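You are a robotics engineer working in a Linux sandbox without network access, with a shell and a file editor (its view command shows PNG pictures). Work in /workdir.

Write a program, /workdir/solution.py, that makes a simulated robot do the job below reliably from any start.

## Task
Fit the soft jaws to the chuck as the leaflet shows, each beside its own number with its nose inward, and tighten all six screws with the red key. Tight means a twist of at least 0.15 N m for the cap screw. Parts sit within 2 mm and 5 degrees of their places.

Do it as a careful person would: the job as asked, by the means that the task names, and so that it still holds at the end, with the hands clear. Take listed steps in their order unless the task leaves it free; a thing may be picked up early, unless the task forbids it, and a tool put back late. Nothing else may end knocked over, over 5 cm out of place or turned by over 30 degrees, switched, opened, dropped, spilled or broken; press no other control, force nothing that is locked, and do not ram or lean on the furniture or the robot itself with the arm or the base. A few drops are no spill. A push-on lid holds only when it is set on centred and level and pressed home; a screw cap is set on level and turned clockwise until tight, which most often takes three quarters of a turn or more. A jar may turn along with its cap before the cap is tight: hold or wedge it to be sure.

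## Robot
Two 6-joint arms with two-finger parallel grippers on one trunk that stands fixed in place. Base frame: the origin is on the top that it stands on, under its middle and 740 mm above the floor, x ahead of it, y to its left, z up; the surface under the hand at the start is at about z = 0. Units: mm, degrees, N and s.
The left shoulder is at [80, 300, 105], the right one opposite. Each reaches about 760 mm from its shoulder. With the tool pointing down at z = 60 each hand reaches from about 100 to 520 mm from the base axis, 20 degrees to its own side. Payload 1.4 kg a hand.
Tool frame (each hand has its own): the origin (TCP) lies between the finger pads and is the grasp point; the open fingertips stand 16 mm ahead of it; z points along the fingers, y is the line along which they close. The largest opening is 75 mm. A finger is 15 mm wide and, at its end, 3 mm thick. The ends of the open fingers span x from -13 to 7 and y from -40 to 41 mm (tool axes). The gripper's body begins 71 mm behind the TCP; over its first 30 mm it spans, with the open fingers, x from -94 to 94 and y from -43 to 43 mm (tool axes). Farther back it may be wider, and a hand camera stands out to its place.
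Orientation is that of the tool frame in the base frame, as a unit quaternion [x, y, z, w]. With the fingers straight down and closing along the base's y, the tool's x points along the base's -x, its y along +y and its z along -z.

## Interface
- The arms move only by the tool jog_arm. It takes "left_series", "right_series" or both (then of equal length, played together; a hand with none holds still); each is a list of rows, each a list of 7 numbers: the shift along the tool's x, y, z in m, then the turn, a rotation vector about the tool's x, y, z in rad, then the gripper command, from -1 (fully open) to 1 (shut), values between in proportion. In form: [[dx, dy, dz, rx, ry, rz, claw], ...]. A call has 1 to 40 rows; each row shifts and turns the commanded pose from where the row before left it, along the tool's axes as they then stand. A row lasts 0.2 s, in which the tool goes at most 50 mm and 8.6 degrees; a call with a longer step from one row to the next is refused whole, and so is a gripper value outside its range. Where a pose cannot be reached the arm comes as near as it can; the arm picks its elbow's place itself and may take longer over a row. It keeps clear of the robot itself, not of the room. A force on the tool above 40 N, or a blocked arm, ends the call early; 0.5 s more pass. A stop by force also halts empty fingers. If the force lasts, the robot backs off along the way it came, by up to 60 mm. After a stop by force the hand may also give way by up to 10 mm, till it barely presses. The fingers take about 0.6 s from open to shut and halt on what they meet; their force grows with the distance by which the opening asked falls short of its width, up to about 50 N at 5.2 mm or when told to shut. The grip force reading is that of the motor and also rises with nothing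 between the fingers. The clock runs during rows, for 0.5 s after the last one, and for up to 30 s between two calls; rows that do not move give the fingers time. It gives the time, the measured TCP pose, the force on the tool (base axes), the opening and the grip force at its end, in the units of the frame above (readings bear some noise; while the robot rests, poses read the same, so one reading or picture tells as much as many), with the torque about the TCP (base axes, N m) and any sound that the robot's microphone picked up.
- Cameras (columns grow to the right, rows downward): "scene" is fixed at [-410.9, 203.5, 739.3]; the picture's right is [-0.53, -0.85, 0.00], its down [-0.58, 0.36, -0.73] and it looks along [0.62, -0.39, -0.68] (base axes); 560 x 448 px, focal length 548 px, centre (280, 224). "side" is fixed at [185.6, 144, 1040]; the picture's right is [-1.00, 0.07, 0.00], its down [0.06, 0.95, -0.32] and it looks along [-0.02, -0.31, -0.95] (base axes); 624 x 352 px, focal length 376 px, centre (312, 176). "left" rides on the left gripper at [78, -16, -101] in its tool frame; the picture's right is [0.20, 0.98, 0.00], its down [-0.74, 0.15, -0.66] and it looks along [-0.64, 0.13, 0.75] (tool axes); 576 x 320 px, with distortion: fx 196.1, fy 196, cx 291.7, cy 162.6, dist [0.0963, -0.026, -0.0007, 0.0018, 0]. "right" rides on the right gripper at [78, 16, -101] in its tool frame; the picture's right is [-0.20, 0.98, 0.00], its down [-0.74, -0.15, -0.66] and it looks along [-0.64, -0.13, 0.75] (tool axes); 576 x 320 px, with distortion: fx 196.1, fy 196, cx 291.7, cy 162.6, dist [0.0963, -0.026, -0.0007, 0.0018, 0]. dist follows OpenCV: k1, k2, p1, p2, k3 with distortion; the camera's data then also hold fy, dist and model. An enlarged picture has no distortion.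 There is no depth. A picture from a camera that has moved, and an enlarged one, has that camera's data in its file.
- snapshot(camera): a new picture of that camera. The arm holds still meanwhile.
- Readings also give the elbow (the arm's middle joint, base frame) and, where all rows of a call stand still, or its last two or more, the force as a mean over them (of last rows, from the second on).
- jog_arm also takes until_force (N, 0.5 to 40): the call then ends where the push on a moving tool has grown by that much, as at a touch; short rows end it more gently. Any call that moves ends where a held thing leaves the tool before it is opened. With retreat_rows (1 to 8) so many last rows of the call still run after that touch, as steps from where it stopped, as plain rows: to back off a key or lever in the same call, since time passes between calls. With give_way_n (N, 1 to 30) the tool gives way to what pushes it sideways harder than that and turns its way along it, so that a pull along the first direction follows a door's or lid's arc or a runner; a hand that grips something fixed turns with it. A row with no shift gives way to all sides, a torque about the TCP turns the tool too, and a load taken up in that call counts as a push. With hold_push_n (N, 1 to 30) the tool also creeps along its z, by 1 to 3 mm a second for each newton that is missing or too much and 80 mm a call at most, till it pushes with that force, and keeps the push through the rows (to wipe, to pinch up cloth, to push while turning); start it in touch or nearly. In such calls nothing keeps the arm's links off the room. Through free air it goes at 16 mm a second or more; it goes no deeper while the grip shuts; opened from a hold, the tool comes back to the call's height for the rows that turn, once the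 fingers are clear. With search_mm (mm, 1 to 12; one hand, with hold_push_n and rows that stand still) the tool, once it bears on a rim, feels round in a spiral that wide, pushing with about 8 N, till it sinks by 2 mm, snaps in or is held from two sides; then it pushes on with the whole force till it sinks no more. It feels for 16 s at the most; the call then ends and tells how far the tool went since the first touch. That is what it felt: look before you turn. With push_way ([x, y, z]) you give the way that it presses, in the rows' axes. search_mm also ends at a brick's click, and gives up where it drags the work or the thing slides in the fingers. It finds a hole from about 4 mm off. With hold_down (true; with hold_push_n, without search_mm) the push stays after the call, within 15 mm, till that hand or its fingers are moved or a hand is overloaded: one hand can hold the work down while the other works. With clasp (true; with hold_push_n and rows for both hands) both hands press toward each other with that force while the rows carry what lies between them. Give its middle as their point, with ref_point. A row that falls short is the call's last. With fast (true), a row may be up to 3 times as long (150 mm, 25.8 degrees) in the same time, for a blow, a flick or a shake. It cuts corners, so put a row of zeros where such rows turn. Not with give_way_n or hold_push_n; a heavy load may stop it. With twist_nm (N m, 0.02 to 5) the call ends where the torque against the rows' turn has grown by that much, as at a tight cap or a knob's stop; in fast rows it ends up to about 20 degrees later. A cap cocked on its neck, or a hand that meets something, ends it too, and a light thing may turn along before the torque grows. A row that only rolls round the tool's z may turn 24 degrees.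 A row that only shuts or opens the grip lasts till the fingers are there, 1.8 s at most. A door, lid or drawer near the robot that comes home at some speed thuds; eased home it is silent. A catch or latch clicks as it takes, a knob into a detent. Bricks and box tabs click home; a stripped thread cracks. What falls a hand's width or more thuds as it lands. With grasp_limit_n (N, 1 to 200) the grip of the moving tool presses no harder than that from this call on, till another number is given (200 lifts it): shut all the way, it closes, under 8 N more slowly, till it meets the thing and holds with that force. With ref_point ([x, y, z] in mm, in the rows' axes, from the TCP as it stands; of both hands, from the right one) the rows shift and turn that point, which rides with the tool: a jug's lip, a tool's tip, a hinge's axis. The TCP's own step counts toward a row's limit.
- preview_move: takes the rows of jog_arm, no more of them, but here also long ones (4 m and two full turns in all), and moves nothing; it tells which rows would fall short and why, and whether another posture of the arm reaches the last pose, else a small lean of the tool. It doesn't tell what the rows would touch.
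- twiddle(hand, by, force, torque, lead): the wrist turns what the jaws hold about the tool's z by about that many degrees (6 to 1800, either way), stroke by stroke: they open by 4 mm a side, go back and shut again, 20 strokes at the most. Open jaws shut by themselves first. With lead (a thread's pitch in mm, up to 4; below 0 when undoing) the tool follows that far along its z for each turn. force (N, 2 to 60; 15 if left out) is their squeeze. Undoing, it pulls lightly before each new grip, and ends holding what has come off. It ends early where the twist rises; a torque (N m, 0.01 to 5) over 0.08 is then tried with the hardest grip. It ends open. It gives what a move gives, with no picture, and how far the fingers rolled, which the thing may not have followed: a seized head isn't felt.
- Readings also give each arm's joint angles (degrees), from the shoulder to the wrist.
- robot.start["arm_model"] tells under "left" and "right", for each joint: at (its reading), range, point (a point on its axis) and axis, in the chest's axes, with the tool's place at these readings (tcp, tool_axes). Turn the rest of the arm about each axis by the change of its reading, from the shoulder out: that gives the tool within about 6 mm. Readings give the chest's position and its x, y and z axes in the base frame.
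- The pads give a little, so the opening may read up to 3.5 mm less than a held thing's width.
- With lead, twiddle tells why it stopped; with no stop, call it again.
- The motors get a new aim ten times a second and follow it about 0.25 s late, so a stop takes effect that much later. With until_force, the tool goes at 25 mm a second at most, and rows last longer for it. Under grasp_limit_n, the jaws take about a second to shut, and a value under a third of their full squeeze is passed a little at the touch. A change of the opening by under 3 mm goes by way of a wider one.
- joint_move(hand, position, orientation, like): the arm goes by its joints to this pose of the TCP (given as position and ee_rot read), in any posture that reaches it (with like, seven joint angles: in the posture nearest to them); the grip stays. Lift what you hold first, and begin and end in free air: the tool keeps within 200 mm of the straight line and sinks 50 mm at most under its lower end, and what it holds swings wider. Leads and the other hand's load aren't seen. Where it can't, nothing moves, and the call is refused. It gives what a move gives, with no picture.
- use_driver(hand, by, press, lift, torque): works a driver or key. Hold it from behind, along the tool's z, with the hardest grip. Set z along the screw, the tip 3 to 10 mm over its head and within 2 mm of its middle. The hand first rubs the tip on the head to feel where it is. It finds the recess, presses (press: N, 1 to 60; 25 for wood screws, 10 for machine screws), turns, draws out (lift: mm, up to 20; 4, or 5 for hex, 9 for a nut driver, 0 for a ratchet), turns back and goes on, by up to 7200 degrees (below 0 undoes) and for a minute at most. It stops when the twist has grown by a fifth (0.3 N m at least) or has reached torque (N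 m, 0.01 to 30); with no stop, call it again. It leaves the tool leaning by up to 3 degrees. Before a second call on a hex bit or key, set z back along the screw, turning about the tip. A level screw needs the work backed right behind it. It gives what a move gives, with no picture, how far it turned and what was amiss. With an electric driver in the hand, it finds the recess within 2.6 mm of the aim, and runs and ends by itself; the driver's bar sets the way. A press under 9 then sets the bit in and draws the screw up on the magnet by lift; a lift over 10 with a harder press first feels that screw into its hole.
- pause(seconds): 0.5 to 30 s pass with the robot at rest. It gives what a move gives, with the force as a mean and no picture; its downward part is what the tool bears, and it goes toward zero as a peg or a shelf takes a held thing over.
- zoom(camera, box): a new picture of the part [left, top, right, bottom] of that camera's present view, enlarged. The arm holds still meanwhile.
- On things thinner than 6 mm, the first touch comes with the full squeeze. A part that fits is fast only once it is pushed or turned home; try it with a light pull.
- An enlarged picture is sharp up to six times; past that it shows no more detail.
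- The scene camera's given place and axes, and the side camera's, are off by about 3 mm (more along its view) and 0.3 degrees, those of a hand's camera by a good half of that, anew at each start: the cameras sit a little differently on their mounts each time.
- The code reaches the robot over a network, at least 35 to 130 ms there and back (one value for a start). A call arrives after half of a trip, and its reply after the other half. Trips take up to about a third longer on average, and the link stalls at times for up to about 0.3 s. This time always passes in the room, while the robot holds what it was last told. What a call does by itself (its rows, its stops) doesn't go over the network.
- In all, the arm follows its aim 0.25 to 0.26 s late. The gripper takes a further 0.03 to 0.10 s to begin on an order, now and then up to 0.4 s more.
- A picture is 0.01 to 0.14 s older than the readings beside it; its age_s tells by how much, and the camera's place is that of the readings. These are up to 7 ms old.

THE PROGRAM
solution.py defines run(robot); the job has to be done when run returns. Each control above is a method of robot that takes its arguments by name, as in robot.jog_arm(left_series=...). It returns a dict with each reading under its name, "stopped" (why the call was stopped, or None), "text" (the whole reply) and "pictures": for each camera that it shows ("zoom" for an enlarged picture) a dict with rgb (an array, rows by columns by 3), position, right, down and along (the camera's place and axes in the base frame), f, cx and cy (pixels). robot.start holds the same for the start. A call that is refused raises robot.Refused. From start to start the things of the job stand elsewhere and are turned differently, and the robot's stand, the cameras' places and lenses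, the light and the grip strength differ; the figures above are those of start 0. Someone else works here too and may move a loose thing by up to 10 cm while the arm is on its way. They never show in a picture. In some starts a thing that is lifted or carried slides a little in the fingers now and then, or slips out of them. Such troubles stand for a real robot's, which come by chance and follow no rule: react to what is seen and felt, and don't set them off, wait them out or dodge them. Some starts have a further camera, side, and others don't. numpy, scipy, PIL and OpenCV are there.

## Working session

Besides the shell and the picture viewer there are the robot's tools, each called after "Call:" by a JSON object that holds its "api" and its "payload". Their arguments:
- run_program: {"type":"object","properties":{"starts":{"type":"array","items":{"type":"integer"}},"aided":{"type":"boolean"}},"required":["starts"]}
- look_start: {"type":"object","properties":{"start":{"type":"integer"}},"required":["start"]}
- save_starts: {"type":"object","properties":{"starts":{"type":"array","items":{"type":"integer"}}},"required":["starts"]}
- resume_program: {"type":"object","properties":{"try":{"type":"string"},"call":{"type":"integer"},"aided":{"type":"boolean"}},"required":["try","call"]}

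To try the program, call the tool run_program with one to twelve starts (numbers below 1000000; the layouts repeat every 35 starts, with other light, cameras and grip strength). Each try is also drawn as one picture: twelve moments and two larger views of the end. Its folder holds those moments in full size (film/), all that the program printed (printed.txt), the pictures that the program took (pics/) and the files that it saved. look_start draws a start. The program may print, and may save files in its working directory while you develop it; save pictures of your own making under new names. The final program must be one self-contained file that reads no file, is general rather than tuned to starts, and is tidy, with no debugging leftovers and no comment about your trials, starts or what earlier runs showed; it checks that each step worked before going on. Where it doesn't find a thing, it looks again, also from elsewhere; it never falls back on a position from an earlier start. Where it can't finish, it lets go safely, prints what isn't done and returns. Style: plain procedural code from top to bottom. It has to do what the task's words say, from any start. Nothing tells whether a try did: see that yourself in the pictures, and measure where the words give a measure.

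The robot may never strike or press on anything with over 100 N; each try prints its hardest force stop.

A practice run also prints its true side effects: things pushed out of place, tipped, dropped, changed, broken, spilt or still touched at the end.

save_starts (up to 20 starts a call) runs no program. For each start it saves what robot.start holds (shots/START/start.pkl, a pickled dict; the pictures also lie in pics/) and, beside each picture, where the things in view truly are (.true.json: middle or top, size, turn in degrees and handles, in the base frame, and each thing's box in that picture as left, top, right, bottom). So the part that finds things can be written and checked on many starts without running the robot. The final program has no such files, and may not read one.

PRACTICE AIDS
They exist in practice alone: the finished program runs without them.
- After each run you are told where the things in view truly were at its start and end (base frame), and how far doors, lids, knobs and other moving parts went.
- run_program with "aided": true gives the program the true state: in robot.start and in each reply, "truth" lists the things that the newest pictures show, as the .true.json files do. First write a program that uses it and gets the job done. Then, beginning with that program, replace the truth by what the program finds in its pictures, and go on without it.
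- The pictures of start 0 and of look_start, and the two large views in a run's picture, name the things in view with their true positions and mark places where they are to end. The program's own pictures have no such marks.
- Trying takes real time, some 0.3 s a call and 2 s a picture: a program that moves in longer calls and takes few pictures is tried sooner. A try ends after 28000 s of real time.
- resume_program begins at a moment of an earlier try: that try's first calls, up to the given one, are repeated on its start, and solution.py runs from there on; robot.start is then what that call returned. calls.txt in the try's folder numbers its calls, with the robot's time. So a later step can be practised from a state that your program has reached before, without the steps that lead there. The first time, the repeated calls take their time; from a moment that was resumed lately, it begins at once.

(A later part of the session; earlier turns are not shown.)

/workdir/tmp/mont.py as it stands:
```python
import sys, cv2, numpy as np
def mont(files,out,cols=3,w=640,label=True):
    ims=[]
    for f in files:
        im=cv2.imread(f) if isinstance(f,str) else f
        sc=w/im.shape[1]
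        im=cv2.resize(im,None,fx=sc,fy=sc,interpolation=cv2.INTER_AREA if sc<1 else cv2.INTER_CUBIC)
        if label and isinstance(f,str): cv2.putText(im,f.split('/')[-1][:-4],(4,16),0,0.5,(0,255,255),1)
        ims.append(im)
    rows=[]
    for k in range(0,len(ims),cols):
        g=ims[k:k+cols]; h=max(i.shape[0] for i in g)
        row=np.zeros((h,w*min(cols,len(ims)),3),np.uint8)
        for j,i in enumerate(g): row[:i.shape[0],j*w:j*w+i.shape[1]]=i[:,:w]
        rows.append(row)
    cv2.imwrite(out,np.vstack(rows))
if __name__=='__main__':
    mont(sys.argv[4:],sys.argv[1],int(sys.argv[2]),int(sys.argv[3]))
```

```bash
cd /workdir; cat dev/rec.py dev/dbg.py; echo ------013; cat runs/013_start5/solution.py; echo ------015; cat runs/015_start5/solution.py
```

```text
"""Development helpers: call counting, checkpoints."""
import pickle, numpy as np, time
np.set_printoptions(precision=2,suppress=True,linewidth=200)
class Counted:
    def __init__(s,robot,n=0): s.r=robot; s.n=n; s.start=robot.start; s.Refused=robot.Refused
    def __getattr__(s,name):
        f=getattr(s.r,name)
        def g(**k):
            out=f(**k); s.n+=1; s.last=out
            if out.get('sound') or 'sound' in out['text'] or 'heard' in out['text']: print('  [call %d] SOUND'%s.n,[l for l in out['text'].split('\n') if 'sound' in l or 'heard' in l])
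            return out
        return g
def save(name,robot,arms,**state):
    for a in arms: a.robot=None; a.reading={k:v for k,v in a.reading.items() if k!='pictures'}
    pickle.dump((robot.n,arms,state),open(name+'.pkl','wb')); print('CHECKPOINT',name,'call',robot.n)
    for a in arms: a.robot=robot
def load(path,robot):
    n,arms,state=pickle.load(open(path,'rb')); r=Counted(robot,n)
    for a in arms:
        a.robot=r
        if hasattr(a,'trim'): a.aim=a.aim-a.trim; a.lift=0.; del a.trim
    return r,arms,state
import m1,m3,m5,copy,atexit
LOG=[]
_fit=m3.fit
def record(tag,pic,thing,pose,**more):
    p=copy.copy(pic); p.blurs={}; LOG.append(dict(tag=tag,pic=p,outline=thing.outline,pose=pose.copy(),**more))
def dump(): pickle.dump(LOG,open('log.pkl','wb'))
_locate=m5.locate
def locate(picture,thing,poses,*a,**k):
    f=_locate(picture,thing,poses,*a,**k); record(thing.kind,picture,thing,f.pose,prior=poses[0].copy(),share=f.share); return f
import sys
for n,m in list(sys.modules.items()):
    if n[0]=='m' and n[1:].isdigit() and hasattr(m,'locate'): m.locate=locate
import sys; sys.path.insert(0,'/workdir/tmp')
from m2 import *
from mont import mont
import pickle
np.set_printoptions(precision=2,suppress=True,linewidth=200)
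def draw(pic,items=(),s=1,text='',hid=True,gamma=1):
    im=cv2.resize(pic.rgb[...,::-1],None,fx=s,fy=s,interpolation=cv2.INTER_CUBIC)
    if gamma!=1: im=(255*(im/255.)**gamma).astype('u1')
    if hid:
        cs,_=cv2.findContours(cv2.resize(pic.hidden,None,fx=s,fy=s,interpolation=cv2.INTER_NEAREST),cv2.RETR_LIST,cv2.CHAIN_APPROX_SIMPLE); cv2.drawContours(im,cs,-1,(255,0,255),1)
    for k,(T,M) in enumerate(items):
        for a in lay_outline(pic,T,M)[2]: cv2.circle(im,(int(((a[0]+.5)*s-.5)*16),int(((a[1]+.5)*s-.5)*16)),12,[(0,255,0),(0,255,255),(255,255,0),(0,128,255)][k%4],-1,cv2.LINE_AA,4)
    if text: cv2.putText(im,text,(4,16),0,0.5,(0,255,255),1)
    return im
def bundle(views,maker,par,free,rounds=4,reaches=(5,2.5,2.5),spread=(20,)*6,weak=1.2):
    par=dict(par)
    def get(p,v,pic):
        M=maker(**p,**(v[2] if len(v)>2 else {})); return M(inverse(inverse(pic.pose)@v[1])[:3,3]) if callable(M) else M
    priors=[v[1].copy() for v in views]
    for rd in range(rounds):
        H=np.eye(len(free))*1; b=np.zeros(len(free)); gg=[]
        for v,pr in zip(views,priors):
            f=fit(v[0],pr,maker(**par,**(v[2] if len(v)>2 else {})),spread,start=v[1],reaches=reaches,weak=weak); T=v[1]=f.pose; gg.append(f.share)
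            if not f.found: continue
            Js=[];Jp=[];R=[];Wt=[]
            for pic,P,q,n,w,idx in f.found:
                M=get(par,v,pic); Ms=[get({**par,k:par[k]+.01},v,pic) for k in free]
                r,J=edge_slopes(pic,T,M[idx,:3],q,n)
                Jp.append(J); Js.append(np.array([((m[idx,:3]-M[idx,:3])*J[:,:3]).sum(1)/.01 for m in Ms]).T); R.append(r); Wt.append(w/(1+(r/1.5)**2)**2)
            Js,Jp,R,Wt=np.vstack(Js),np.vstack(Jp),np.concatenate(R),np.concatenate(Wt)
            tr=np.diag(1/np.r_[spread[:3],np.array(spread[3:])*DEG]**2)
            A=np.linalg.inv(Jp.T@(Jp*Wt[:,None])+tr); B=Js.T@(Jp*Wt[:,None])
            H+=Js.T@(Js*Wt[:,None])-B@A@B.T; b+=Js.T@(Wt*R)-B@A@(Jp.T@(Wt*R)-tr@between(pr,T))
        for k,x in zip(free,np.linalg.solve(H,b)): par[k]+=x
    print('share',np.array(gg),{k:round(float(par[k]),2) for k in free})
    print('sd',np.sqrt(np.diag(np.linalg.inv(H))).round(2))
    return par
------013
import sys,pickle,time; sys.path.insert(0,'/workdir/dev')
from m6 import *
from rec import *
def rel(A,T): return between(T,held_pose(A))/[1,1,1,DEG,DEG,DEG]
def run(robot):
    robot,(A,L),S=load('/workdir/runs/012_start5/cal.pkl',robot); chuck=S['chuck']; A.floor=60
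    jaws={}
    for h in (35,65,95):
        travel(A,lookout(A,h)); p=wide_view(A)
        for k in range(3):
            if k not in jaws:
                j=spot_jaw(A,p,k)
                if j: jaws[k]=j; A.things.append(j)
        if len(jaws)==3: break
    for k in range(3):
        jaw=jaws[k]; G,tilt=jaw_grips(); seat=seat_of(chuck,k)
        m=np.minimum(merit(*rate_stack(A,jaw.pose@inverse(G),(0,50),44,[jaw])),merit(*rate_stack(A,seat@inverse(G),(0,25),44,[jaw])))-abs(tilt)/100
        print(m); 
        if m.max()<0: continue
        g=G[np.argmax(m)]; set_gap(A,46)
        travel(A,shifted(jaw.pose@inverse(g),50*UP))
        p,f=sight(A,jaw,14); print('hover',f.share,between(jaw.pose,f.pose),f.doubt); jaw.pose=f.pose
        T=jaw.pose@inverse(g); glide(A,shifted(T,10*UP)); glide(A,T,3); print('at grasp',between(T,true_pose(A)),A.reading['right_ft_force'])
        set_gap(A,0); print(A.reading['right_grip_force'],A.gap); A.held,A.grip=jaw,inverse(true_pose(A))@jaw.pose
        glide(A,shifted(T,50*UP)); check_grip(A)
        travel(A,shifted(seat@inverse(A.grip),25*UP)); check_grip(A)
        jaw.pose=held_pose(A); p,f=sight(A,chuck,4,[jaw]+[jaws[i] for i in range(k)]); print('chuck',f.share,f.count,between(chuck.pose,f.pose)/[1,1,1,DEG,DEG,DEG],f.doubt)
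        seat=seat_of(f,k); T=seat@inverse(A.grip)
        glide(A,shifted(T,9*UP)); print('settle',settle(A,shifted(T,9*UP),A.grip[:3,3]),rel(A,seat),A.reading['right_ft_force'])
        for z in (5,3,1,-1,-3,-5):
            glide(A,shifted(T,z*UP),2); print(z,rel(A,seat),A.reading['right_ft_force'])
        for r in range(2):
            follow(A,joints_for(A,np.array([shifted(T,polar(1+r*2,a,-5)) for a in range(0,361,45)]+[shifted(T,-5*UP)]))); print('wiggle',rel(A,seat),A.reading['right_ft_force'])
        check_grip(A); print(rel(A,seat))
        glide(A,T); set_gap(A,40); jaw.pose=seat; A.held=None
        glide(A,shifted(T,35*UP))
        p,f=sight(A,jaw,4); p2,f2=sight(A,chuck,4,[jaws[i] for i in range(k+1)]); print('seated',f.share,between(seat_of(f2,k),f.pose)/[1,1,1,DEG,DEG,DEG])
    save('jaws',robot,[A,L],chuck=chuck,truth=S['truth'],jaws=jaws)
------015
import sys,pickle,time; sys.path.insert(0,'/workdir/dev')
from m6 import *
from rec import *
D6=np.array([1,1,1,DEG,DEG,DEG])
def rel(A,T): return between(T,held_pose(A))/D6
def run(robot):
    robot,(A,L),S=load('/workdir/runs/013_start5/jaws.pkl',robot); chuck=S['chuck']; jaws=S['jaws']; A.things=L.things=[t for t in A.things if t is not jaws[1]]
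    del jaws[1]
    for k in jaws: jaws[k].pose=seat_of(chuck,k)
    W=chuck.pose@inverse(flat(385.5,-251,55.5,45))
    screws=[make_screw(W@frame((*t['centre'][:2],t['foot_top_z'][0])),14 if t['foot_top_z'][0]>3 else 0) for t in S['truth'] if t['name']=='cap screw']
    key=make_key(W@flat(686,-474,10,-45),36)
    A.things+=screws+[key,Bag(kind='block',pose=W@flat(553,-392,0,-45),solids=[solid((0,0,10),(70,50,10))]),Bag(kind='holder',pose=W@flat(686,-474,0,-45),solids=[solid((0,0,22),(22,22,23))])]
    for sc,(k,x) in zip([screws[0],screws[2],screws[4],screws[3]],[(0,13),(0,-13),(2,13),(2,-13)]):
        jaw=jaws[k]
        P,yaw,tilt=head_holds(A,sc.pose,range(-90,91,10),(0,10,20,30,40))
        m=merit(*rate_stack(A,P,(0,45),30,[sc]))-abs(tilt-20)/100-abs(wrap(yaw-bearing_of(A,sc.pose[:3,3])))/400
        i=np.argmax(m); print('pick',m[i],yaw[i],tilt[i]); g=inverse(P[i])@upright(sc.pose); set_gap(A,30)
        travel(A,shifted(P[i],40*UP))
        p,f=sight(A,sc,10); f=fit([p],frame(f.pose[:3,3]*[1,1,0]+sc.pose[2,3]*UP),sc.outline,(10,10,2,1,1,1),start=f.pose,reaches=(3,2.5)); print('hover',f.share,between(sc.pose,f.pose)/D6,f.doubt); sc.pose=frame(f.pose[:3,3])
        T=sc.pose@inverse(g); glide(A,shifted(T,14*UP)); print(settle(A,shifted(T,14*UP),(0,0,11),1.)); glide(A,T,3); print('at grasp',between(T,true_pose(A)),A.reading['right_ft_force'])
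        set_gap(A,0); print(A.reading['right_grip_force'],A.gap); A.held,A.grip=sc,inverse(true_pose(A))@sc.pose; A.grip[1,3]=0
        glide(A,shifted(T,50*UP)); sc.outline=make_screw(T).outline; check_grip(A,4,(1.5,1.5,1,3,3,1)); print('grip',between(g,A.grip)/D6)
        hole=jaw.pose@frame((x,0,30))
        yaws=np.arange(-120,121,10)+bearing_of(A,hole[:3,3])
        def tool(hole,yaws): return frame(hole[:3,3],spin(2,yaws*DEG)@spin(2,-yaw[i]*DEG))@inverse(A.grip)
        P=tool(hole,yaws); m=merit(*rate_stack(A,P,(20,-20),24,[sc,jaw]))-abs(wrap(yaws-bearing_of(A,hole[:3,3])))/400; j=np.argmax(m); print('put',m[j],yaws[j])
        travel(A,shifted(P[j],20*UP)); check_grip(A,3,(1,1,.7,2,2,1)); sc.pose=held_pose(A)
        p,f=sight(A,jaw,4,[sc]+[s for s in screws if s.pose[2,3]>50]); print('jaw',f.share,f.count,between(jaw.pose,f.pose)/D6,f.doubt)
        hole=frame(apply(f.pose,(x,0,30))); T=tool(hole,yaws[j]); H=T@A.grip
        def r(): return held_pose(A)[:3,3]-hole[:3,3]
        glide(A,shifted(T,3*UP)); settle(A,shifted(T,3*UP),A.grip[:3,3]); print('settled',r())
        for z in (-4,-8,-11,-14,-17,-20):
            glide(A,shifted(T,z*UP),2); print(z,r(),A.reading['right_ft_force'])
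        view(A,hole[:3,3]+np.c_[tuple(grid((-15,15),(-15,15),(0,15)))])
        if r()[2]>-15:
            for rad in (1.5,3):
                follow(A,joints_for(A,np.array([shifted(T,polar(rad,a,-16)) for a in range(0,361,45)]+[shifted(T,-20*UP)]))); print('wiggle',r(),A.reading['right_ft_force'])
        set_gap(A,24); A.held=None; glide(A,shifted(T,10*UP))
        sc.pose=shifted(hole,-27*UP); sc.outline=make_screw(T,26).outline
        p,f=sight(A,sc,6); print('dropped',f.share,f.pose[:3,3]-hole[:3,3])
    save('screws',robot,[A,L],chuck=chuck,truth=S['truth'],jaws=jaws,screws=screws,key=key)
```

```bash
cd /workdir; ls runs; echo ------021; cat runs/021_start5/solution.py; echo ------024; cat runs/024_start5/solution.py; cat tmp/fake.py; cat tmp/lg.py
```

```text
002_start1
004_start3
005_start3
006_start5
007_start5
008_start5
009_start5
010_start2
011_start0
011_start11
011_start19
011_start21
011_start22
011_start25
011_start27
011_start8
012_start22
012_start25
012_start5
013_start5
014_start5
015_start5
016_start5
017_start5
018_start5
019_start5
020_start5
021_start5
022_start5
023_start5
024_start5
------021
import sys,pickle,time; sys.path.insert(0,'/workdir/dev')
from m7 import *
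from rec import *
D6=np.array([1,1,1,DEG,DEG,DEG])
def run(robot):
    robot,(A,L),S=load('/workdir/runs/015_start5/screws.pkl',robot); chuck=S['chuck']; jaws=S['jaws']; screws=S['screws']; key=S['key']
    def truth():
        r=robot.zoom(camera='scene',box=[295,175,388,250])
        print('   truth',[(t['centre'],t['yaw'],t['tilt']) for t in r['truth'] if t['name'][:3] in('cap','t-h') and abs(t['centre'][0]-415)+abs(t['centre'][1]+221)<30])
    yaw,tilt=grid((0,-8,8,16),(45,50,55,60,65,70))
    R=facing(0*tilt,tilt); G=frame([-12,0,100]-R@[0,0,-6],R); P=key.pose@frame(R=spin(2,yaw*DEG))@G
    sp,fr=rate_stack(A,P,(0,25,50),44,[key]); print(np.c_[yaw,tilt,sp,fr][sp>0])
    i=np.argmax(merit(sp,fr,(5,10))-tilt/50-abs(yaw)/50); print(yaw[i],tilt[i]); set_gap(A,44)
    travel(A,shifted(P[i]@frame((0,0,-50)),25*UP))
    p,f=sight(A,key,12); print('hover',f.share,between(key.pose,f.pose)/D6,f.doubt)
    key.pose=flat(*apply(f.pose,(0,0,90))-90*UP,yaw_of(f.pose)); home=key.pose@flat(0,0,0,yaw[i])
    T=home@G[i]; glide(A,shifted(T,8*UP)@frame((0,0,-30))); heed(A,.6); glide(A,T,5); print('at grasp',between(T,true_pose(A)),A.reading['right_ft_force'])
    set_gap(A,0); print(A.reading['right_grip_force'],A.gap); A.held,A.grip=key,inverse(true_pose(A))@home
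    glide(A,shifted(T,55*UP),5); print(A.reading['right_ft_force']); key.outline=make_key(T,1).outline
    g=A.grip.copy(); check_grip(A,4,(1.5,1.5,1.5,1,.7,1)); print(A.grip, between(g,A.grip)/D6)
    J=jaws[0].pose@frame((0,0,30)); b=bearing_of(A,J[:3,3]); y0,y1=b+60,b-60
    nose=apply(J,(27,0,0)); travel(A,flat(*nose+20*UP,y0)@inverse(A.grip))
    save('key',robot,[A,L],home=home,**S)
    steer(A,[(nose+z*UP,y0) for z in (14,9,5,2,-1,-4,-7,-9)]); z0=tip_of(A)[2]; print('jaw top',tip_of(A)-nose,A.reading['right_ft_force'])
    c=apply(J,(13,0,0)); c[2]=z0+6.5
    steer(A,[(nose*[1,1,0]+(z0+z)*UP,y0) for z in (0,5,11)]+[(c+4*UP,y0)]*2); heed(A,.6)
    def held(p,y):
        r=[]
        for s in (1,-1): steer(A,[(p+polar(3.5*s,y+90,1),y)]*2); r.append(tip_of(A))
        print('   hold test',r[0]-p,r[1]-p,np.linalg.norm(r[0]-r[1])); return np.linalg.norm(r[0]-r[1])<3.5
    def seat(c,y): steer(A,[(c+polar(r,60*i,-7),y+a) for i,(a,r) in enumerate(zip((0,4,4,-4,-4,3,0,0),(1.5,1.5,1.5,1.5,1.5,1.5,0,0)))])
    def search(c):
        for dx,dy in ((0,0),(-4,0),(4,0),(0,4),(0,-4),(-8,0),(8,0)):
            p=c+polar(dx,y0)+polar(dy,y0+90)
            steer(A,[(tip_of(A)*[1,1,0]+(c[2]+z)*UP,y0) for z in (1,4)]+[(p+z*UP,y0) for z in (4,1,-2)]+[(p+polar(2,50*i,-3),y0-2.5*i) for i in range(24)]); seat(p,y0-60); t=tip_of(A); print('search',dx,dy,t-c)
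            if t[2]<c[2]-2.5 and held(t,y0-60): return t
    t=search(c); c=t+4.3*UP
    steer(A,[(c+z*UP,y0-60) for z in (-3,0,3)]+swing(c+4*UP,y0-60,y0,7.5)); heed(A,.5)
    t0=time.time()
    for n in range(26):
        hv=tip_of(A)-c
        steer(A,[(c+z*UP,y0+3) for z in (1,-2,-5)]+[(c+polar(r,90*i,-7),y0+a) for i,(a,r) in enumerate(zip((6,6,-3,-3,0),(1.5,1.5,1.5,1.5,0)))]); p0=tip_of(A); print(n,'hover',hv,'in',p0-c,round(twist_on(A),2))
        if p0[2]>c[2]-3:
            seat(c,y0); p0=tip_of(A); print('  again',p0-c)
            if p0[2]>c[2]-3:
                t=search(c)
                if t is None: break
                c=t+4.3*UP; steer(A,[(c+z*UP,y0-60) for z in (-3,0,3)]+swing(c+4*UP,y0-60,y0,7.5)); heed(A,.5); continue
        stop=steer(A,swing(p0-3*UP,y0,y1,7.5 if n<15 else 4),twist_nm=.25); p1=tip_of(A); y=yaw_of(held_pose(A)); print('   end',p1-c,round(wrap(y-y1),1),round(twist_on(A),2),A.reading['right_ft_force'],stop)
        if stop: break
        R0,R1=spin(2,y0*DEG)[:2,:2],spin(2,y1*DEG)[:2,:2]; e=.5*np.linalg.solve(R0-R1,(p1-p0)[:2])
        steer(A,[(p1+z*UP,y1) for z in (1,4,7)])
        A.grip=A.grip@frame((0,0,170))@frame(R=turn([e[1]/170,-e[0]/170,0]))@frame((0,0,-170))
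        c=np.r_[.4*c[:2]+.6*p0[:2]+R0@e,p0[2]+4.3]; print('   e',e)
        steer(A,swing(c+4*UP,y1,y0+3,8)); heed(A,.4)
        if n%5==4: truth()
    print('time',time.time()-t0); truth(); g=A.grip.copy(); check_grip(A,5,(3,3,3,1,1,1)); A.grip=g
    save('tight',robot,[A,L],home=home,**S)
    if stop:
        p=tip_of(A); y=yaw_of(held_pose(A))
        for d in (0,0,1,2,3,4,6,8,10,13,16,20):
            steer(A,[(p-3*UP,y-d)]*2); print('push',d,round(wrap(yaw_of(held_pose(A))-y),2),tip_of(A)-p,round(twist_on(A),2),A.reading['right_moment'],A.reading['right_ft_force'],A.gap)
            if d in (4,10,20): truth()
        print(robot.last['text'])
------024
import sys,pickle,time; sys.path.insert(0,'/workdir/dev')
from m7 import *
from rec import *
st=station
def run(robot):
    robot,(A,L),S=load('/workdir/runs/021_start5/key.pkl',robot); jaws=S['jaws']
    J=jaws[0].pose@frame((0,0,30)); b=bearing_of(A,J[:3,3]); nose=apply(J,(26,0,0)); rng=np.random.default_rng(0); y0=b+60
    def rel(p,y=y0): return spin(2,-y*DEG)@(tip_of(A)-p)
    steer(A,[st(nose+z*UP,y0) for z in (14,10,6)]); heed(A,.7)
    c=apply(J,(13,0,4.6))+spin(2,y0*DEG)@[0,0,0]; known=False
    steer(A,[st(nose+12*UP,y0)]*2+[st(c+6*UP,y0)])
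    for n in range(27):
        s=n%3; off=(0,1.5,3)[n//3%3] if known else 0; p=c+polar(off,rng.uniform(0,360)); y=y0+rng.uniform(-15,5); push=9; d=polar(1,y); lean=(8,14,8)[s]
        steer(A,[st(p-4*d+z*UP,y,0,lean*k) for z,k in ((5,.5),(4,1),(3,1))]); hv=rel(c-4*d+3*UP); heed(A,.6)
        steer(A,[st(p-4*d,y,3,lean)]+[st(p+x*d,y,push,lean) for x in (-4,-2,0,2,3,3)]); m1=rel(c)
        if s<2: steer(A,[st(p+2*d,y,push,l) for l in np.linspace(lean,0,5)[1:]])
        else: steer(A,[st(p+polar(2,y+60*i),y,push,l*np.cos(60*i*DEG),-l*np.sin(60*i*DEG)) for i,l in enumerate(np.linspace(7,0,10))])
        m2=rel(c)
        steer(A,[st(p+polar(r,90*i),y+a,12) for i,(a,r) in enumerate(zip((6,6,-6,-6,0),(1,1,1,1,0)))]); m3=rel(c)
        if m3[2]>-2.5: steer(A,[st(p+polar(1,90*i),y-5*i,12) for i in range(12)]+[st(p,y-50,12)]); y-=50
        t=tip_of(A); isin=t[2]<c[2]-2.5
        print(n,'kind',s,'off',spin(2,-y0*DEG)@(p-c),'hover',hv,'drag',m1,'upright',m2,'wiggle',m3,'end',rel(c),'IN' if isin else '')
        if isin:
            r=[]
            for k in (1,-1): steer(A,[st(t+polar(4*k,y+90),y)]*2); r.append(tip_of(A))
            print('    hold',np.linalg.norm(r[0]-r[1])); m=(r[0]+r[1])/2
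            if np.linalg.norm(r[0]-r[1])<4: c=np.r_[(c[:2]+m[:2])/2 if known else m[:2],t[2]+4.2]; known=True
        steer(A,[st(t*[1,1,0]+(c[2]+z)*UP,y) for z in (-2,2,5)]+swing(c+6*UP,y,y0+1,7))
import sys,pickle; sys.path.insert(0,'/workdir/dev')
from dbg import *
from m5 import *
def arms(s=0):
    r=Bag(start=pickle.load(open(f'/workdir/shots/{s}/start.pkl','rb')))
    A=make_arm(r,'right'); L=make_arm(r,'left'); A.other,L.other=L,A; A.things=L.things=[make_mast()]
    L.q=joints_for(L,frame(np.r_[L.base,0]+polar(170,60,185),facing(60,10)))
    return A,L
from fake import *
import sys
LOG=pickle.load(open(sys.argv[1]+'/log.pkl','rb'))
sel=eval('LOG'+sys.argv[2]) if len(sys.argv)>2 else LOG
cols=int(sys.argv[3]) if len(sys.argv)>3 else 3
ims=[draw(e['pic'],[(e['pose'],e['outline'])],text='%d %s %.2f'%([id(x) for x in LOG].index(id(e)),e['tag'],e.get('share',0)),gamma=.7) for e in sel]
mont(ims,'tmp/a.jpg',cols,min(576,1900//cols))
```

View /workdir/start0/pics/000_scene.png

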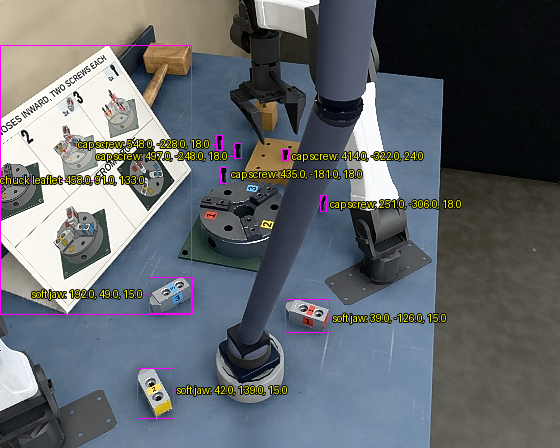

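```bash
cd /workdir; cat tmp/tab.py; python tmp/tab.py | cut -c1-260 | head -120
```

```text
import pickle, numpy as np, json, glob
for s in range(35):
    d=pickle.load(open(f'shots/{s}/start.pkl','rb'))
    T={}
    for f in glob.glob(f'shots/{s}/pics/*.true.json'):
        for t in json.load(open(f))['things']:
            T[(t['name'],tuple(t['centre']))]=t
    print(s,'L',d['left_position'],'R',d['right_position'], d['chest position'])
    by={}
    for (n,c),t in T.items(): by.setdefault(n,[]).append('(%d,%d,%d|%d%s)'%(*c,t['yaw'],'' if t['tilt']==0 else ' t%d'%t['tilt']))
    print('   ',' ; '.join(n[:9]+' '+''.join(v) for n,v in sorted(by.items())))
0 L [306.0, 297.3, 178.4] R [398.3, -296.3, 105.8] [0.2, 0.1, 105.0]
    cap screw (251,-306,18|11)(414,-322,24|45)(418,-374,18|105)(435,-181,18|-167)(497,-248,18|69)(548,-228,18|71) ; chuck lea (458,91,133|-54) ; soft jaw (39,-126,15|-144)(42,139,15|-179)(192,49,15|-83) ; t-handle  (580,-368,65|-45)
1 L [296.8, 243.4, 135.0] R [395.6, -296.7, 122.3] [-0.1, -0.2, 105.0]
    cap screw (439,-322,16|-16 t35)(370,-396,18|-167)(433,-461,18|34)(426,-242,18|-93)(520,-286,24|45)(646,-213,18|-124) ; chuck lea (512,200,133|-40) ; g clamp (233,488,13|-60) ; soft jaw (199,-69,15|177)(184,120,15|107)(295,20,15|133) ; t-handle  (651,-368,6
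2 L [396.6, 296.6, 117.0] R [397.1, -296.6, 121.6] [0.0, 0.1, 105.0]
    cap screw (270,-305,18|-90)(319,-371,18|50)(493,-481,18|-123)(505,-187,18|-116)(553,-235,18|90)(640,-278,18|175) ; chuck lea (571,9,133|-32) ; g clamp (233,488,13|-60) ; soft jaw (113,-122,15|-170)(164,98,15|-71)(247,16,15|-9) ; t-handle  (651,-368,65|-45)
3 L [397.5, 296.5, 116.6] R [188.3, -627.8, 121.4] [0.0, 0.2, 105.0]
    cap screw (314,-362,18|80)(484,-494,18|58)(535,-515,18|-153)(544,-267,18|25)(620,-341,16|-44 t34)(648,-475,18|-108) ; chuck lea (646,-69,133|-52) ; g clamp (304,417,13|-60) ; soft jaw (183,-104,15|-35)(273,101,15|91)(293,-44,15|-41)
4 L [396.9, 298.0, 118.3] R [398.0, -297.0, 121.4] [0.1, 0.1, 105.1]
    cap screw (398,-318,18|-177)(404,-410,18|57)(463,-470,18|3)(427,-255,18|-76)(629,-197,18|-127)(637,-247,18|-20) ; chuck lea (500,80,133|-30) ; g clamp (233,488,13|-60) ; soft jaw (133,-139,15|-101)(119,37,15|76)(239,41,15|52) ; t-handle  (651,-368,65|-45)
5 L [387.3, 220.7, 126.0] R [188.2, -627.7, 121.8] [0.1, -0.2, 105.0]
    cap screw (432,-352,18|-99)(457,-466,18|-104)(485,-540,18|5)(506,-336,18|-76)(555,-392,24|45)(600,-395,18|-12) ; chuck lea (557,-5,133|-32) ; g clamp (269,382,13|-60) ; soft jaw (226,51,15|136)(139,-73,15|-160)(263,-135,15|-31)
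6 L [305.2, 300.3, 126.7] R [396.6, -296.6, 121.8] [0.2, 0.1, 105.0]
    cap screw (417,-325,24|45)(449,-357,24|45)(365,-411,18|-127)(448,-118,18|123)(555,-243,18|139)(587,-219,18|70) ; chuck lea (466,88,133|-37) ; g clamp (198,453,13|-60) ; soft jaw (250,51,15|-139)(125,11,15|70)(297,6,15|25) ; t-handle  (615,-403,65|-45)
7 L [305.0, 296.7, 132.2] R [189.3, -627.2, 120.9] [-0.1, -0.1, 104.9]
    cap screw (329,-321,18|-9)(493,-416,18|-20)(605,-445,18|-79)(484,-286,24|-101)(604,-204,18|73)(650,-411,18|93) ; chuck lea (552,65,133|-53) ; g clamp (304,417,13|-60) ; soft jaw (188,-41,15|38)(159,83,15|39)(386,-51,15|-148)
8 L [396.4, 296.0, 116.7] R [170.3, -536.0, 121.7] [0.0, -0.1, 105.1]
    cap screw (494,-349,16|-41 t35)(455,-414,18|-165)(485,-517,18|-62)(586,-221,18|-146)(590,-357,24|45)(622,-389,24|45) ; chuck lea (691,-40,133|-52) ; g clamp (304,417,13|-60) ; soft jaw (243,-63,15|-179)(235,142,15|-88)(328,-6,15|-5)
9 L [395.9, 300.5, 116.9] R [396.9, -296.7, 121.8] [0.1, -0.0, 105.1]
    cap screw (416,-294,18|-75)(292,-356,18|176)(381,-406,18|-140)(510,-181,18|10)(554,-277,18|171)(565,-200,18|90) ; chuck lea (518,62,133|-46) ; g clamp (233,488,13|-60) ; soft jaw (190,123,15|0)(79,97,15|168)(199,-11,15|-39) ; t-handle  (651,-368,65|-45)
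10 L [397.6, 296.7, 118.6] R [395.3, -296.5, 122.4] [-0.0, -0.1, 105.0]
    cap screw (435,-296,18|115)(439,-400,18|-147)(431,-509,18|-39)(549,-173,18|-169)(536,-235,18|63)(587,-354,24|45) ; chuck lea (643,2,133|-55) ; g clamp (269,453,13|-60) ; soft jaw (179,-55,15|9)(299,149,15|-88)(332,-8,15|70) ; t-handle  (686,-403,65|-45)
11 L [305.9, 298.7, 130.9] R [396.6, -296.8, 126.5] [0.1, -0.1, 105.0]
    cap screw (238,-201,24|102)(267,-266,18|113)(333,-386,18|1)(382,-219,24|45)(414,-251,24|45)(445,-283,24|45) ; chuck lea (431,55,133|-41) ; g clamp (127,523,13|-60) ; soft jaw (92,101,15|137)(-73,142,15|-127)(106,-39,15|31) ; t-handle  (544,-332,65|-45)
12 L [306.7, 296.7, 118.8] R [397.0, -296.7, 122.3] [0.0, 0.1, 104.9]
    cap screw (355,-423,18|-22)(441,-391,18|135)(437,-482,18|159)(436,-267,18|171)(490,-457,18|164)(573,-338,18|-19) ; chuck lea (535,-39,133|-52) ; g clamp (198,453,13|-60) ; soft jaw (101,-97,15|-33)(107,5,15|58)(190,-62,15|-7) ; t-handle  (615,-403,65|-45)
13 L [393.3, 296.5, 118.0] R [396.5, -296.6, 121.6] [0.1, 0.1, 105.1]
    cap screw (380,-334,18|55)(484,-322,24|45)(374,-432,18|-35)(509,-218,18|173)(520,-286,24|45)(607,-300,18|-110) ; chuck lea (603,11,133|-39) ; g clamp (233,488,13|-60) ; soft jaw (134,-144,15|92)(57,103,15|-45)(193,-55,15|132) ; t-handle  (651,-368,65|-45)
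14 L [396.9, 296.5, 117.3] R [396.5, -296.8, 122.1] [0.0, -0.0, 104.9]
    cap screw (393,-226,24|-168)(484,-322,24|45)(523,-385,18|-165)(567,-207,18|-114)(519,-221,18|41)(552,-318,24|45) ; chuck lea (593,49,133|-48) ; g clamp (233,488,13|-60) ; soft jaw (155,41,15|-88)(194,136,15|-115)(208,-46,15|20) ; t-handle  (651,-368,65|-45
15 L [396.6, 296.5, 117.2] R [396.9, -296.6, 122.3] [0.0, 0.0, 105.1]
    cap screw (435,-317,18|81)(382,-326,18|131)(583,-423,18|-132)(488,-255,24|45)(536,-164,18|-15)(552,-318,24|45) ; chuck lea (605,18,133|-45) ; g clamp (233,488,13|-60) ; soft jaw (102,15,15|50)(184,144,15|17)(308,26,15|-165) ; t-handle  (651,-368,65|-45)
16 L [396.8, 296.1, 116.6] R [397.1, -296.8, 122.1] [0.2, -0.1, 104.8]
    cap screw (291,-307,18|139)(250,-371,18|-126)(510,-482,18|-144)(453,-240,18|-10)(539,-260,18|93)(446,-430,18|51) ; chuck lea (603,44,133|-60) ; g clamp (233,488,13|-60) ; soft jaw (163,-64,15|111)(167,99,15|2)(298,8,15|56) ; t-handle  (651,-368,65|-45)
17 L [386.9, 220.7, 131.3] R [188.8, -627.6, 121.0] [-0.1, 0.1, 105.1]
    cap screw (303,-419,18|-73)(514,-472,18|-63)(559,-515,18|93)(454,-311,24|154)(578,-369,18|-98)(591,-460,18|-67) ; chuck lea (597,-40,133|-52) ; g clamp (269,382,13|-60) ; soft jaw (207,-78,15|132)(285,86,15|147)(307,-42,15|17)
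18 L [395.6, 296.7, 116.9] R [396.7, -296.7, 121.8] [-0.1, 0.1, 105.0]
    cap screw (268,-391,18|-107)(520,-357,24|45)(421,-340,18|-156)(523,-125,18|-105)(584,-298,18|108)(494,-452,18|-155) ; chuck lea (612,23,133|-38) ; g clamp (269,453,13|-60) ; soft jaw (250,107,15|90)(143,26,15|-5)(339,-21,15|87) ; t-handle  (686,-403,65|-45
19 L [394.3, 296.5, 117.3] R [396.3, -297.1, 122.0] [-0.1, 0.1, 105.2]
    cap screw (395,-202,18|-69)(449,-286,24|45)(481,-318,24|45)(410,-99,24|-149)(542,-217,18|-151)(516,-283,24|45) ; chuck lea (524,-9,133|-47) ; g clamp (198,523,13|-60) ; soft jaw (141,-20,15|-37)(0,105,15|-10)(251,111,15|5) ; t-handle  (615,-332,65|-45)
20 L [396.5, 296.3, 116.5] R [397.6, -296.7, 121.6] [-0.1, 0.0, 105.1]
    cap screw (488,-255,18|125)(347,-413,18|109)(467,-412,18|-103)(550,-207,18|113)(571,-291,18|76)(595,-416,18|32) ; chuck lea (572,-31,133|-43) ; g clamp (269,453,13|-60) ; soft jaw (171,4,15|-68)(247,158,15|177)(283,5,15|131) ; t-handle  (686,-403,65|-45)
21 L [393.2, 296.5, 118.0] R [189.1, -627.6, 121.4] [-0.2, -0.1, 105.0]
    cap screw (215,-525,24|0)(182,-602,16|159 t35)(60,-677,18|160)(332,-490,18|-13)(330,-566,18|-104)(374,-613,18|139) ; chuck lea (532,-371,133|-81) ; duct tape (620,640,24|-90) ; g clamp (610,180,13|-105) ; soft jaw (308,-128,15|21)(348,-23,15|174)(251,-187,
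22 L [397.3, 296.7, 125.4] R [399.6, -296.5, 127.3] [-0.0, -0.1, 105.0]
    cap screw (364,-420,18|66)(479,-408,18|-32)(423,-421,18|179)(511,-236,24|-112)(590,-357,24|45)(608,-275,18|-130) ; chuck lea (628,6,133|-36) ; g clamp (304,417,13|-60) ; soft jaw (190,-60,15|119)(362,121,15|-169)(263,-172,15|56) ; t-handle  (721,-438,65|-4
23 L [304.4, 296.8, 130.5] R [397.3, -296.6, 121.9] [0.1, -0.0, 105.0]
    cap screw (272,-351,18|-60)(324,-368,18|-139)(461,-455,18|79)(485,-212,18|11)(518,-311,18|-107)(588,-285,18|101) ; chuck lea (577,4,133|-48) ; g clamp (198,453,13|-60) ; soft jaw (291,35,15|159)(237,161,15|-87)(153,-60,15|-61) ; t-handle  (615,-403,65|-45)
24 L [397.3, 296.4, 117.1] R [397.1, -296.0, 121.8] [0.0, -0.1, 104.9]
    cap screw (418,-298,18|-10)(453,-337,18|79)(468,-462,18|-52)(491,-218,18|-76)(540,-261,18|-127)(604,-169,18|-85) ; chuck lea (613,37,133|-39) ; g clamp (233,488,13|-60) ; soft jaw (341,163,15|109)(101,-39,15|-154)(159,-104,15|34) ; t-handle  (651,-368,65|-
25 L [307.1, 300.4, 292.7] R [396.9, -296.6, 125.5] [-0.0, 0.1, 105.1]
    cap screw (250,-382,18|-48)(358,-362,18|107)(403,-395,18|-146)(487,-246,18|-59)(479,-371,18|97)(550,-245,18|151) ; chuck lea (427,73,133|-49) ; g clamp (163,488,13|-60) ; soft jaw (108,51,15|114)(133,125,15|-10)(144,-51,15|122) ; t-handle  (580,-368,65|-45
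26 L [291.5, 374.3, 128.2] R [397.2, -297.0, 121.9] [0.2, 0.1, 105.1]
    cap screw (302,-265,18|174)(414,-251,24|45)(394,-390,18|145)(417,-184,24|45)(479,-192,18|88)(564,-221,18|172) ; chuck lea (519,123,133|-50) ; g clamp (163,559,13|-60) ; soft jaw (139,32,15|162)(204,153,15|56)(244,87,15|44) ; t-handle  (580,-297,65|-45)
27 L [397.9, 296.5, 112.2] R [178.3, -534.7, 121.7] [0.0, -0.0, 105.0]
    cap screw (434,-373,18|12)(547,-284,5|-107 t83)(430,-486,18|115)(541,-262,5|-158 t83)(590,-357,24|45)(648,-359,18|-97) ; chuck lea (618,-69,133|-45) ; g clamp (304,417,13|-60) ; soft jaw (165,-8,15|93)(301,149,15|46)(294,-63,15|-35)
28 L [396.7, 296.3, 116.9] R [179.7, -532.9, 122.3] [0.1, -0.0, 104.9]
    cap screw (447,-353,18|134)(520,-357,24|45)(462,-459,18|-85)(553,-239,18|-6)(555,-322,24|45)(602,-377,18|49) ; chuck lea (588,-50,133|-51) ; g clamp (269,453,13|-60) ; soft jaw (238,31,15|-119)(120,-8,15|-138)(310,-21,15|-170)
29 L [397.0, 296.7, 120.4] R [396.7, -296.6, 122.1] [-0.1, -0.1, 105.0]
    cap screw (430,-393,18|57)(435,-443,18|-49)(360,-500,18|-155)(584,-197,18|-106)(621,-341,18|125)(601,-286,18|-71) ; chuck lea (598,55,133|-61) ; g clamp (304,417,13|-60) ; soft jaw (159,-128,15|65)(140,-42,15|-169)(238,-40,15|-142) ; t-handle  (721,-438,65
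30 L [288.5, 377.2, 119.7] R [397.7, -296.9, 122.2] [0.0, 0.1, 105.1]
    cap screw (312,-309,18|41)(484,-322,24|45)(373,-387,18|-13)(462,-203,18|-84)(520,-286,24|45)(552,-318,24|45) ; chuck lea (472,124,133|-50) ; g clamp (233,488,13|-60) ; soft jaw (182,-7,15|31)(207,108,15|134)(200,-92,15|89) ; t-handle  (651,-368,65|-45)
31 L [398.0, 300.9, 113.3] R [398.5, -296.5, 122.0] [-0.1, -0.0, 105.0]
    cap screw (435,-238,18|-76)(484,-322,24|45)(440,-396,18|141)(524,-145,18|52)(556,-266,18|-177)(594,-403,18|94) ; chuck lea (554,83,133|-37) ; g clamp (233,488,13|-60) ; soft jaw (87,-102,15|-16)(205,-37,15|28)(291,88,15|90) ; t-handle  (651,-368,65|-45)
32 L [397.5, 298.8, 122.3] R [395.5, -297.2, 122.8] [0.2, -0.0, 105.2]
    cap screw (506,-180,18|57)(466,-345,18|28)(576,-382,18|-23)(585,-230,18|-99)(520,-286,24|45)(575,-295,18|-178) ; chuck lea (512,91,133|-37) ; g clamp (233,488,13|-60) ; soft jaw (121,-67,15|-102)(110,108,15|-58)(305,27,15|-38) ; t-handle  (651,-368,65|-45)
33 L [305.6, 297.0, 178.4] R [397.0, -296.5, 121.9] [-0.1, -0.1, 105.0]
    cap screw (339,-268,18|-123)(414,-322,24|45)(426,-436,18|-120)(448,-202,18|-117)(500,-249,18|-139)(550,-161,18|-10) ; chuck lea (507,83,133|-46) ; g clamp (163,488,13|-60) ; soft jaw (209,142,15|-112)(84,92,15|-105)(254,61,15|87) ; t-handle  (580,-368,65|-
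34 L [397.9, 296.4, 117.3] R [189.2, -627.1, 121.7] [0.3, -0.2, 105.0]
    cap screw (339,-444,18|128)(480,-455,18|-166)(489,-509,18|52)(510,-333,18|46)(607,-325,18|125)(638,-414,18|-24) ; chuck lea (671,-33,133|-44) ; g clamp (304,417,13|-60) ; soft jaw (190,-210,15|-117)(146,-67,15|-146)(242,-26,15|-18)
```

```bash
cd /workdir; cat runs/024_start5/printed.txt | cut -c1-220 | head -60; ls runs/024_start5; tail -5 runs/024_start5/calls.txt; cat shots/0/pics/000_scene.true.json | head -c 2500
```

```text
0 kind 0 off [0. 0. 0.] hover [ 1.33  1.49 -2.31] drag [-0.98  0.77 -1.33] upright [-2.48  0.29 -1.5 ] wiggle [-2.47  0.19 -1.74] end [-1.01  1.88 -4.5 ] IN
    hold 2.536977681373434
1 kind 1 off [0. 0. 0.] hover [-0.05  1.43 -0.8 ] drag [-0.66 -0.59 -0.72] upright [-1.24 -1.53 -1.04] wiggle [-1.9  -1.29 -1.43] end [-0.82  0.01 -3.75] IN
    hold 3.1504190034861095
2 kind 2 off [0. 0. 0.] hover [ 0.61 -2.48  1.16] drag [-0.13 -1.14 -3.29] upright [-2.19 -1.78 -4.74] wiggle [-1.46 -1.83 -5.39] end [-1.46 -1.83 -5.39] IN
    hold 0.6848381840015106
3 kind 0 off [-1.21  0.89  0.  ] hover [-2.56  0.6  -1.02] drag [ 0.86 -0.04 -2.33] upright [-1.22 -0.81 -3.48] wiggle [-1.2  -0.88 -4.32] end [-1.2  -0.88 -4.32] IN
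    hold 0.9568779906005415
4 kind 1 off [-0.77  1.29  0.  ] hover [ 0.55  2.28 -0.68] drag [-2.79  1.98  1.58] upright [-0.59 -0.48 -3.63] wiggle [-1.   -0.27 -3.82] end [-1.   -0.27 -3.82] IN
    hold 0.6284431945444903
5 kind 2 off [-1.17 -0.94  0.  ] hover [-1.69  1.74 -0.65] drag [0.24 0.78 0.4 ] upright [-1.29  0.21 -0.24] wiggle [-0.42  0.23 -0.84] end [ 0.63  1.95 -3.4 ] IN
    hold 2.8110898784574156
6 kind 0 off [-1.77 -2.42  0.  ] hover [-2.02 -0.89 -0.82] drag [-1.8  -2.92  0.61] upright [-1.68 -4.82  0.05] wiggle [-2.72 -3.97 -0.3 ] end [-2.65 -2.92  0.54] 
7 kind 1 off [-2.97 -0.41  0.  ] hover [-3.85 -1.61  0.12] drag [-8.59  4.32 -5.35] upright [-7.95  3.38 -6.15] wiggle [-9.19  2.36 -6.63] end [-9.19  2.36 -6.63] IN
    hold 6.041131316917362
8 kind 2 off [-1.68 -2.49  0.  ] hover [-1.73 -1.76 -2.11] drag [-1.29 -2.8   0.51] upright [-5.2  -4.04  0.11] wiggle [-3.41 -4.44 -0.24] end [-1.96 -2.56  0.48] 
9 kind 0 off [0. 0. 0.] hover [0.54 0.33 0.44] drag [ 0.18 -0.06 -0.18] upright [-0.07 -1.19 -1.58] wiggle [-0.3  -0.97 -4.44] end [-0.3  -0.97 -4.44] IN
    hold 1.0625449279555672
10 kind 1 off [0. 0. 0.] hover [-0.61 -0.56  0.46] drag [0.59 0.54 0.1 ] upright [ 0.11 -0.42 -0.42] wiggle [-0.41 -0.02 -4.42] end [-0.41 -0.02 -4.42] IN
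    hold 2.444166649079351
11 kind 2 off [0. 0. 0.] hover [-0.01 -1.36  0.62] drag [ 0.62  0.75 -0.06] upright [-1.13 -0.3  -0.03] wiggle [-0.55 -0.28 -2.86] end [-0.55 -0.28 -2.86] IN
    hold 0.5522394330557798
12 kind 0 off [-1.25  0.82  0.  ] hover [-1.89  2.91 -0.19] drag [-7.35  3.89 -6.69] upright [-8.29  3.21 -6.8 ] wiggle [-8.97  1.77 -7.16] end [-8.97  1.77 -7.16] IN
    hold 7.447557591585501
13 kind 1 off [ 0.37 -1.45  0.  ] hover [ 1.64 -3.77  2.09] drag [-2.42 -2.08  0.16] upright [-1.52 -2.77 -0.61] wiggle [-1.92 -3.68 -0.71] end [-0.93 -1.37 -0.29] 
14 kind 2 off [-1.49  0.21  0.  ] hover [-2.21 -0.22 -1.06] drag [-7.12  3.89 -6.72] upright [-10.13   2.59  -7.09] wiggle [-9.06  2.76 -7.08] end [-9.06  2.76 -7.08] IN
    hold 7.898852811528229
15 kind 0 off [-2.98  0.36  0.  ] hover [-2.81  1.99 -0.01] drag [-7.56  2.97 -6.78] upright [-8.84  1.9  -6.71] wiggle [-9.23  2.95 -7.14] end [-9.23  2.95 -7.14] IN
    hold 7.782050034601309
16 kind 1 off [ 2.69 -1.32  0.  ] hover [ 3.6  -1.91  1.88] drag [-1.96 -0.97 -0.17] upright [ 0.92 -0.23 -1.44] wiggle [ 0.18 -0.12 -5.08] end [ 0.18 -0.12 -5.08] IN
    hold 0.9627778547993786
17 kind 2 off [-1.24  2.73  0.  ] hover [-1.78  4.04 -1.77] drag [-1.54  3.23  0.57] upright [-0.36  0.18 -2.63] wiggle [-0.41  0.42 -3.6 ] end [-0.41  0.42 -3.6 ] IN
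    hold 2.4221419590642066
18 kind 0 off [0. 0. 0.] hover [-0.07 -2.41  2.27] drag [-0.56 -1.48  0.14] upright [-0.26 -0.18 -1.27] wiggle [-0.25  0.01 -4.77] end [-0.25  0.01 -4.77] IN
    hold 0.4468106278900984
19 kind 1 off [0. 0. 0.] hover [-0.06  1.12  0.47] drag [ 1.33  0.62 -1.47] upright [-0.27 -0.03 -4.06] wiggle [-0.53  0.19 -4.41] end [-0.53  0.19 -4.41] IN
    hold 1.8406732716165746
20 kind 2 off [0. 0. 0.] hover [ 0.43 -0.04 -0.7 ] drag [ 0.91  0.88 -2.41] upright [-0.95 -0.12 -4.  ] wiggle [-0.53  0.32 -4.12] end [-0.53  0.32 -4.12] IN
    hold 2.0906998601931823
21 kind 0 off [-1.14  0.98  0.  ] hover [-0.7   0.55 -0.56] drag [ 0.79  0.73 -2.24] upright [-0.73 -0.11 -3.54] wiggle [-1.27  0.11 -3.96] end [-1.27  0.11 -3.96] IN
    hold 2.3269083837728566
22 kind 1 off [0.61 1.37 0.  ] hover [ 2.38 -0.91  3.12] drag [ 0.84  0.77 -0.84] upright [-0.25 -0.08 -0.92] wiggle [-0.58  0.06 -4.34] end [-0.58  0.06 -4.34] IN
    hold 0.22639712451748667
23 kind 2 off [1.49 0.18 0.  ] hover [ 1.94  2.29 -1.58] drag [ 0.76  0.89 -3.59] upright [-1.27  0.13 -3.48] wiggle [-0.64 -0.1  -4.24] end [-0.64 -0.1  -4.24] IN
    hold 0.9972465856104835
24 kind 0 off [ 2.14 -2.1   0.  ] hover [ 1.53 -5.02  1.14] drag [-1.25 -3.25  0.8 ] upright [ 0.72 -4.04  0.89] wiggle [ 1.26 -3.54  0.67] end [ 1.94 -2.48  0.88] 
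25 kind 1 off [-2.63 -1.44  0.  ] hover [-3.01 -0.63 -0.88] drag [-8.13  2.32 -5.16] upright [-8.12  1.78 -5.57] wiggle [-9.03  1.43 -5.67] end [-9.03  1.43 -5.67] IN
    hold 6.888846887930207
26 kind 2 off [-1.47 -2.62  0.  ] hover [-1.46 -0.32 -1.3 ] drag [-1.9  -2.4   1.16] upright [-3.99 -3.68  1.03] wiggle [-2.25 -4.07  0.74] end [-2.11 -3.65  1.5 ] 
calls.txt
film
film.png
printed.txt
solution.py
440 700.5 s jog_arm
441 703.1 s jog_arm
442 705.0 s jog_arm
443 708.5 s jog_arm
444 711.7 s jog_arm
{"time_s": 0.0, "things": [{"name": "soft jaw", "centre": [39.0, -126.0, 15.0], "size": [69.0, 26.0, 30.0], "yaw": -144.0, "tilt": 0, "foot_top_z": [0.0, 30.0], "box": [285, 299, 329, 332]}, {"name": "soft jaw", "centre": [42.0, 139.0, 15.0], "size": [69.0, 26.0, 30.0], "yaw": -179.0, "tilt": 0, "foot_top_z": [0.0, 30.0], "box": [137, 368, 173, 418]}, {"name": "soft jaw", "centre": [192.0, 49.0, 15.0], "size": [69.0, 26.0, 30.0], "yaw": -83.0, "tilt": 0, "foot_top_z": [0.0, 30.0], "box": [149, 277, 192, 313]}, {"name": "cap screw", "centre": [251.0, -306.0, 18.0], "size": [13.0, 13.0, 35.0], "yaw": 11.0, "tilt": 0, "foot_top_z": [0.0, 35.0], "box": [320, 195, 326, 211]}, {"name": "cap screw", "centre": [414.0, -322.0, 24.0], "size": [13.0, 13.0, 35.0], "yaw": 45.0, "tilt": 0, "foot_top_z": [6.0, 41.0], "box": [282, 149, 288, 160]}, {"name": "cap screw", "centre": [418.0, -374.0, 18.0], "size": [13.0, 13.0, 35.0], "yaw": 105.0, "tilt": 0, "foot_top_z": [0.0, 35.0]}, {"name": "cap screw", "centre": [435.0, -181.0, 18.0], "size": [13.0, 13.0, 35.0], "yaw": -167.0, "tilt": 0, "foot_top_z": [0.0, 35.0], "box": [220, 167, 227, 183]}, {"name": "cap screw", "centre": [497.0, -248.0, 18.0], "size": [13.0, 13.0, 35.0], "yaw": 69.0, "tilt": 0, "foot_top_z": [0.0, 35.0], "box": [234, 143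, 241, 158]}, {"name": "cap screw", "centre": [548.0, -228.0, 18.0], "size": [13.0, 13.0, 35.0], "yaw": 71.0, "tilt": 0, "foot_top_z": [0.0, 35.0], "box": [216, 135, 222, 150]}, {"name": "t-handle hex key", "centre": [580.0, -368.0, 65.0], "size": [80.0, 18.0, 110.0], "yaw": -45.0, "tilt": 0, "foot_top_z": [10.0, 120.0]}, {"name": "chuck leaflet", "centre": [458.0, 91.0, 133.0], "size": [420.0, 193.0, 265.0], "yaw": -54.0, "tilt": 0, "foot_top_z": [0.0, 265.0], "box": [0, 45, 191, 314]}]}
```

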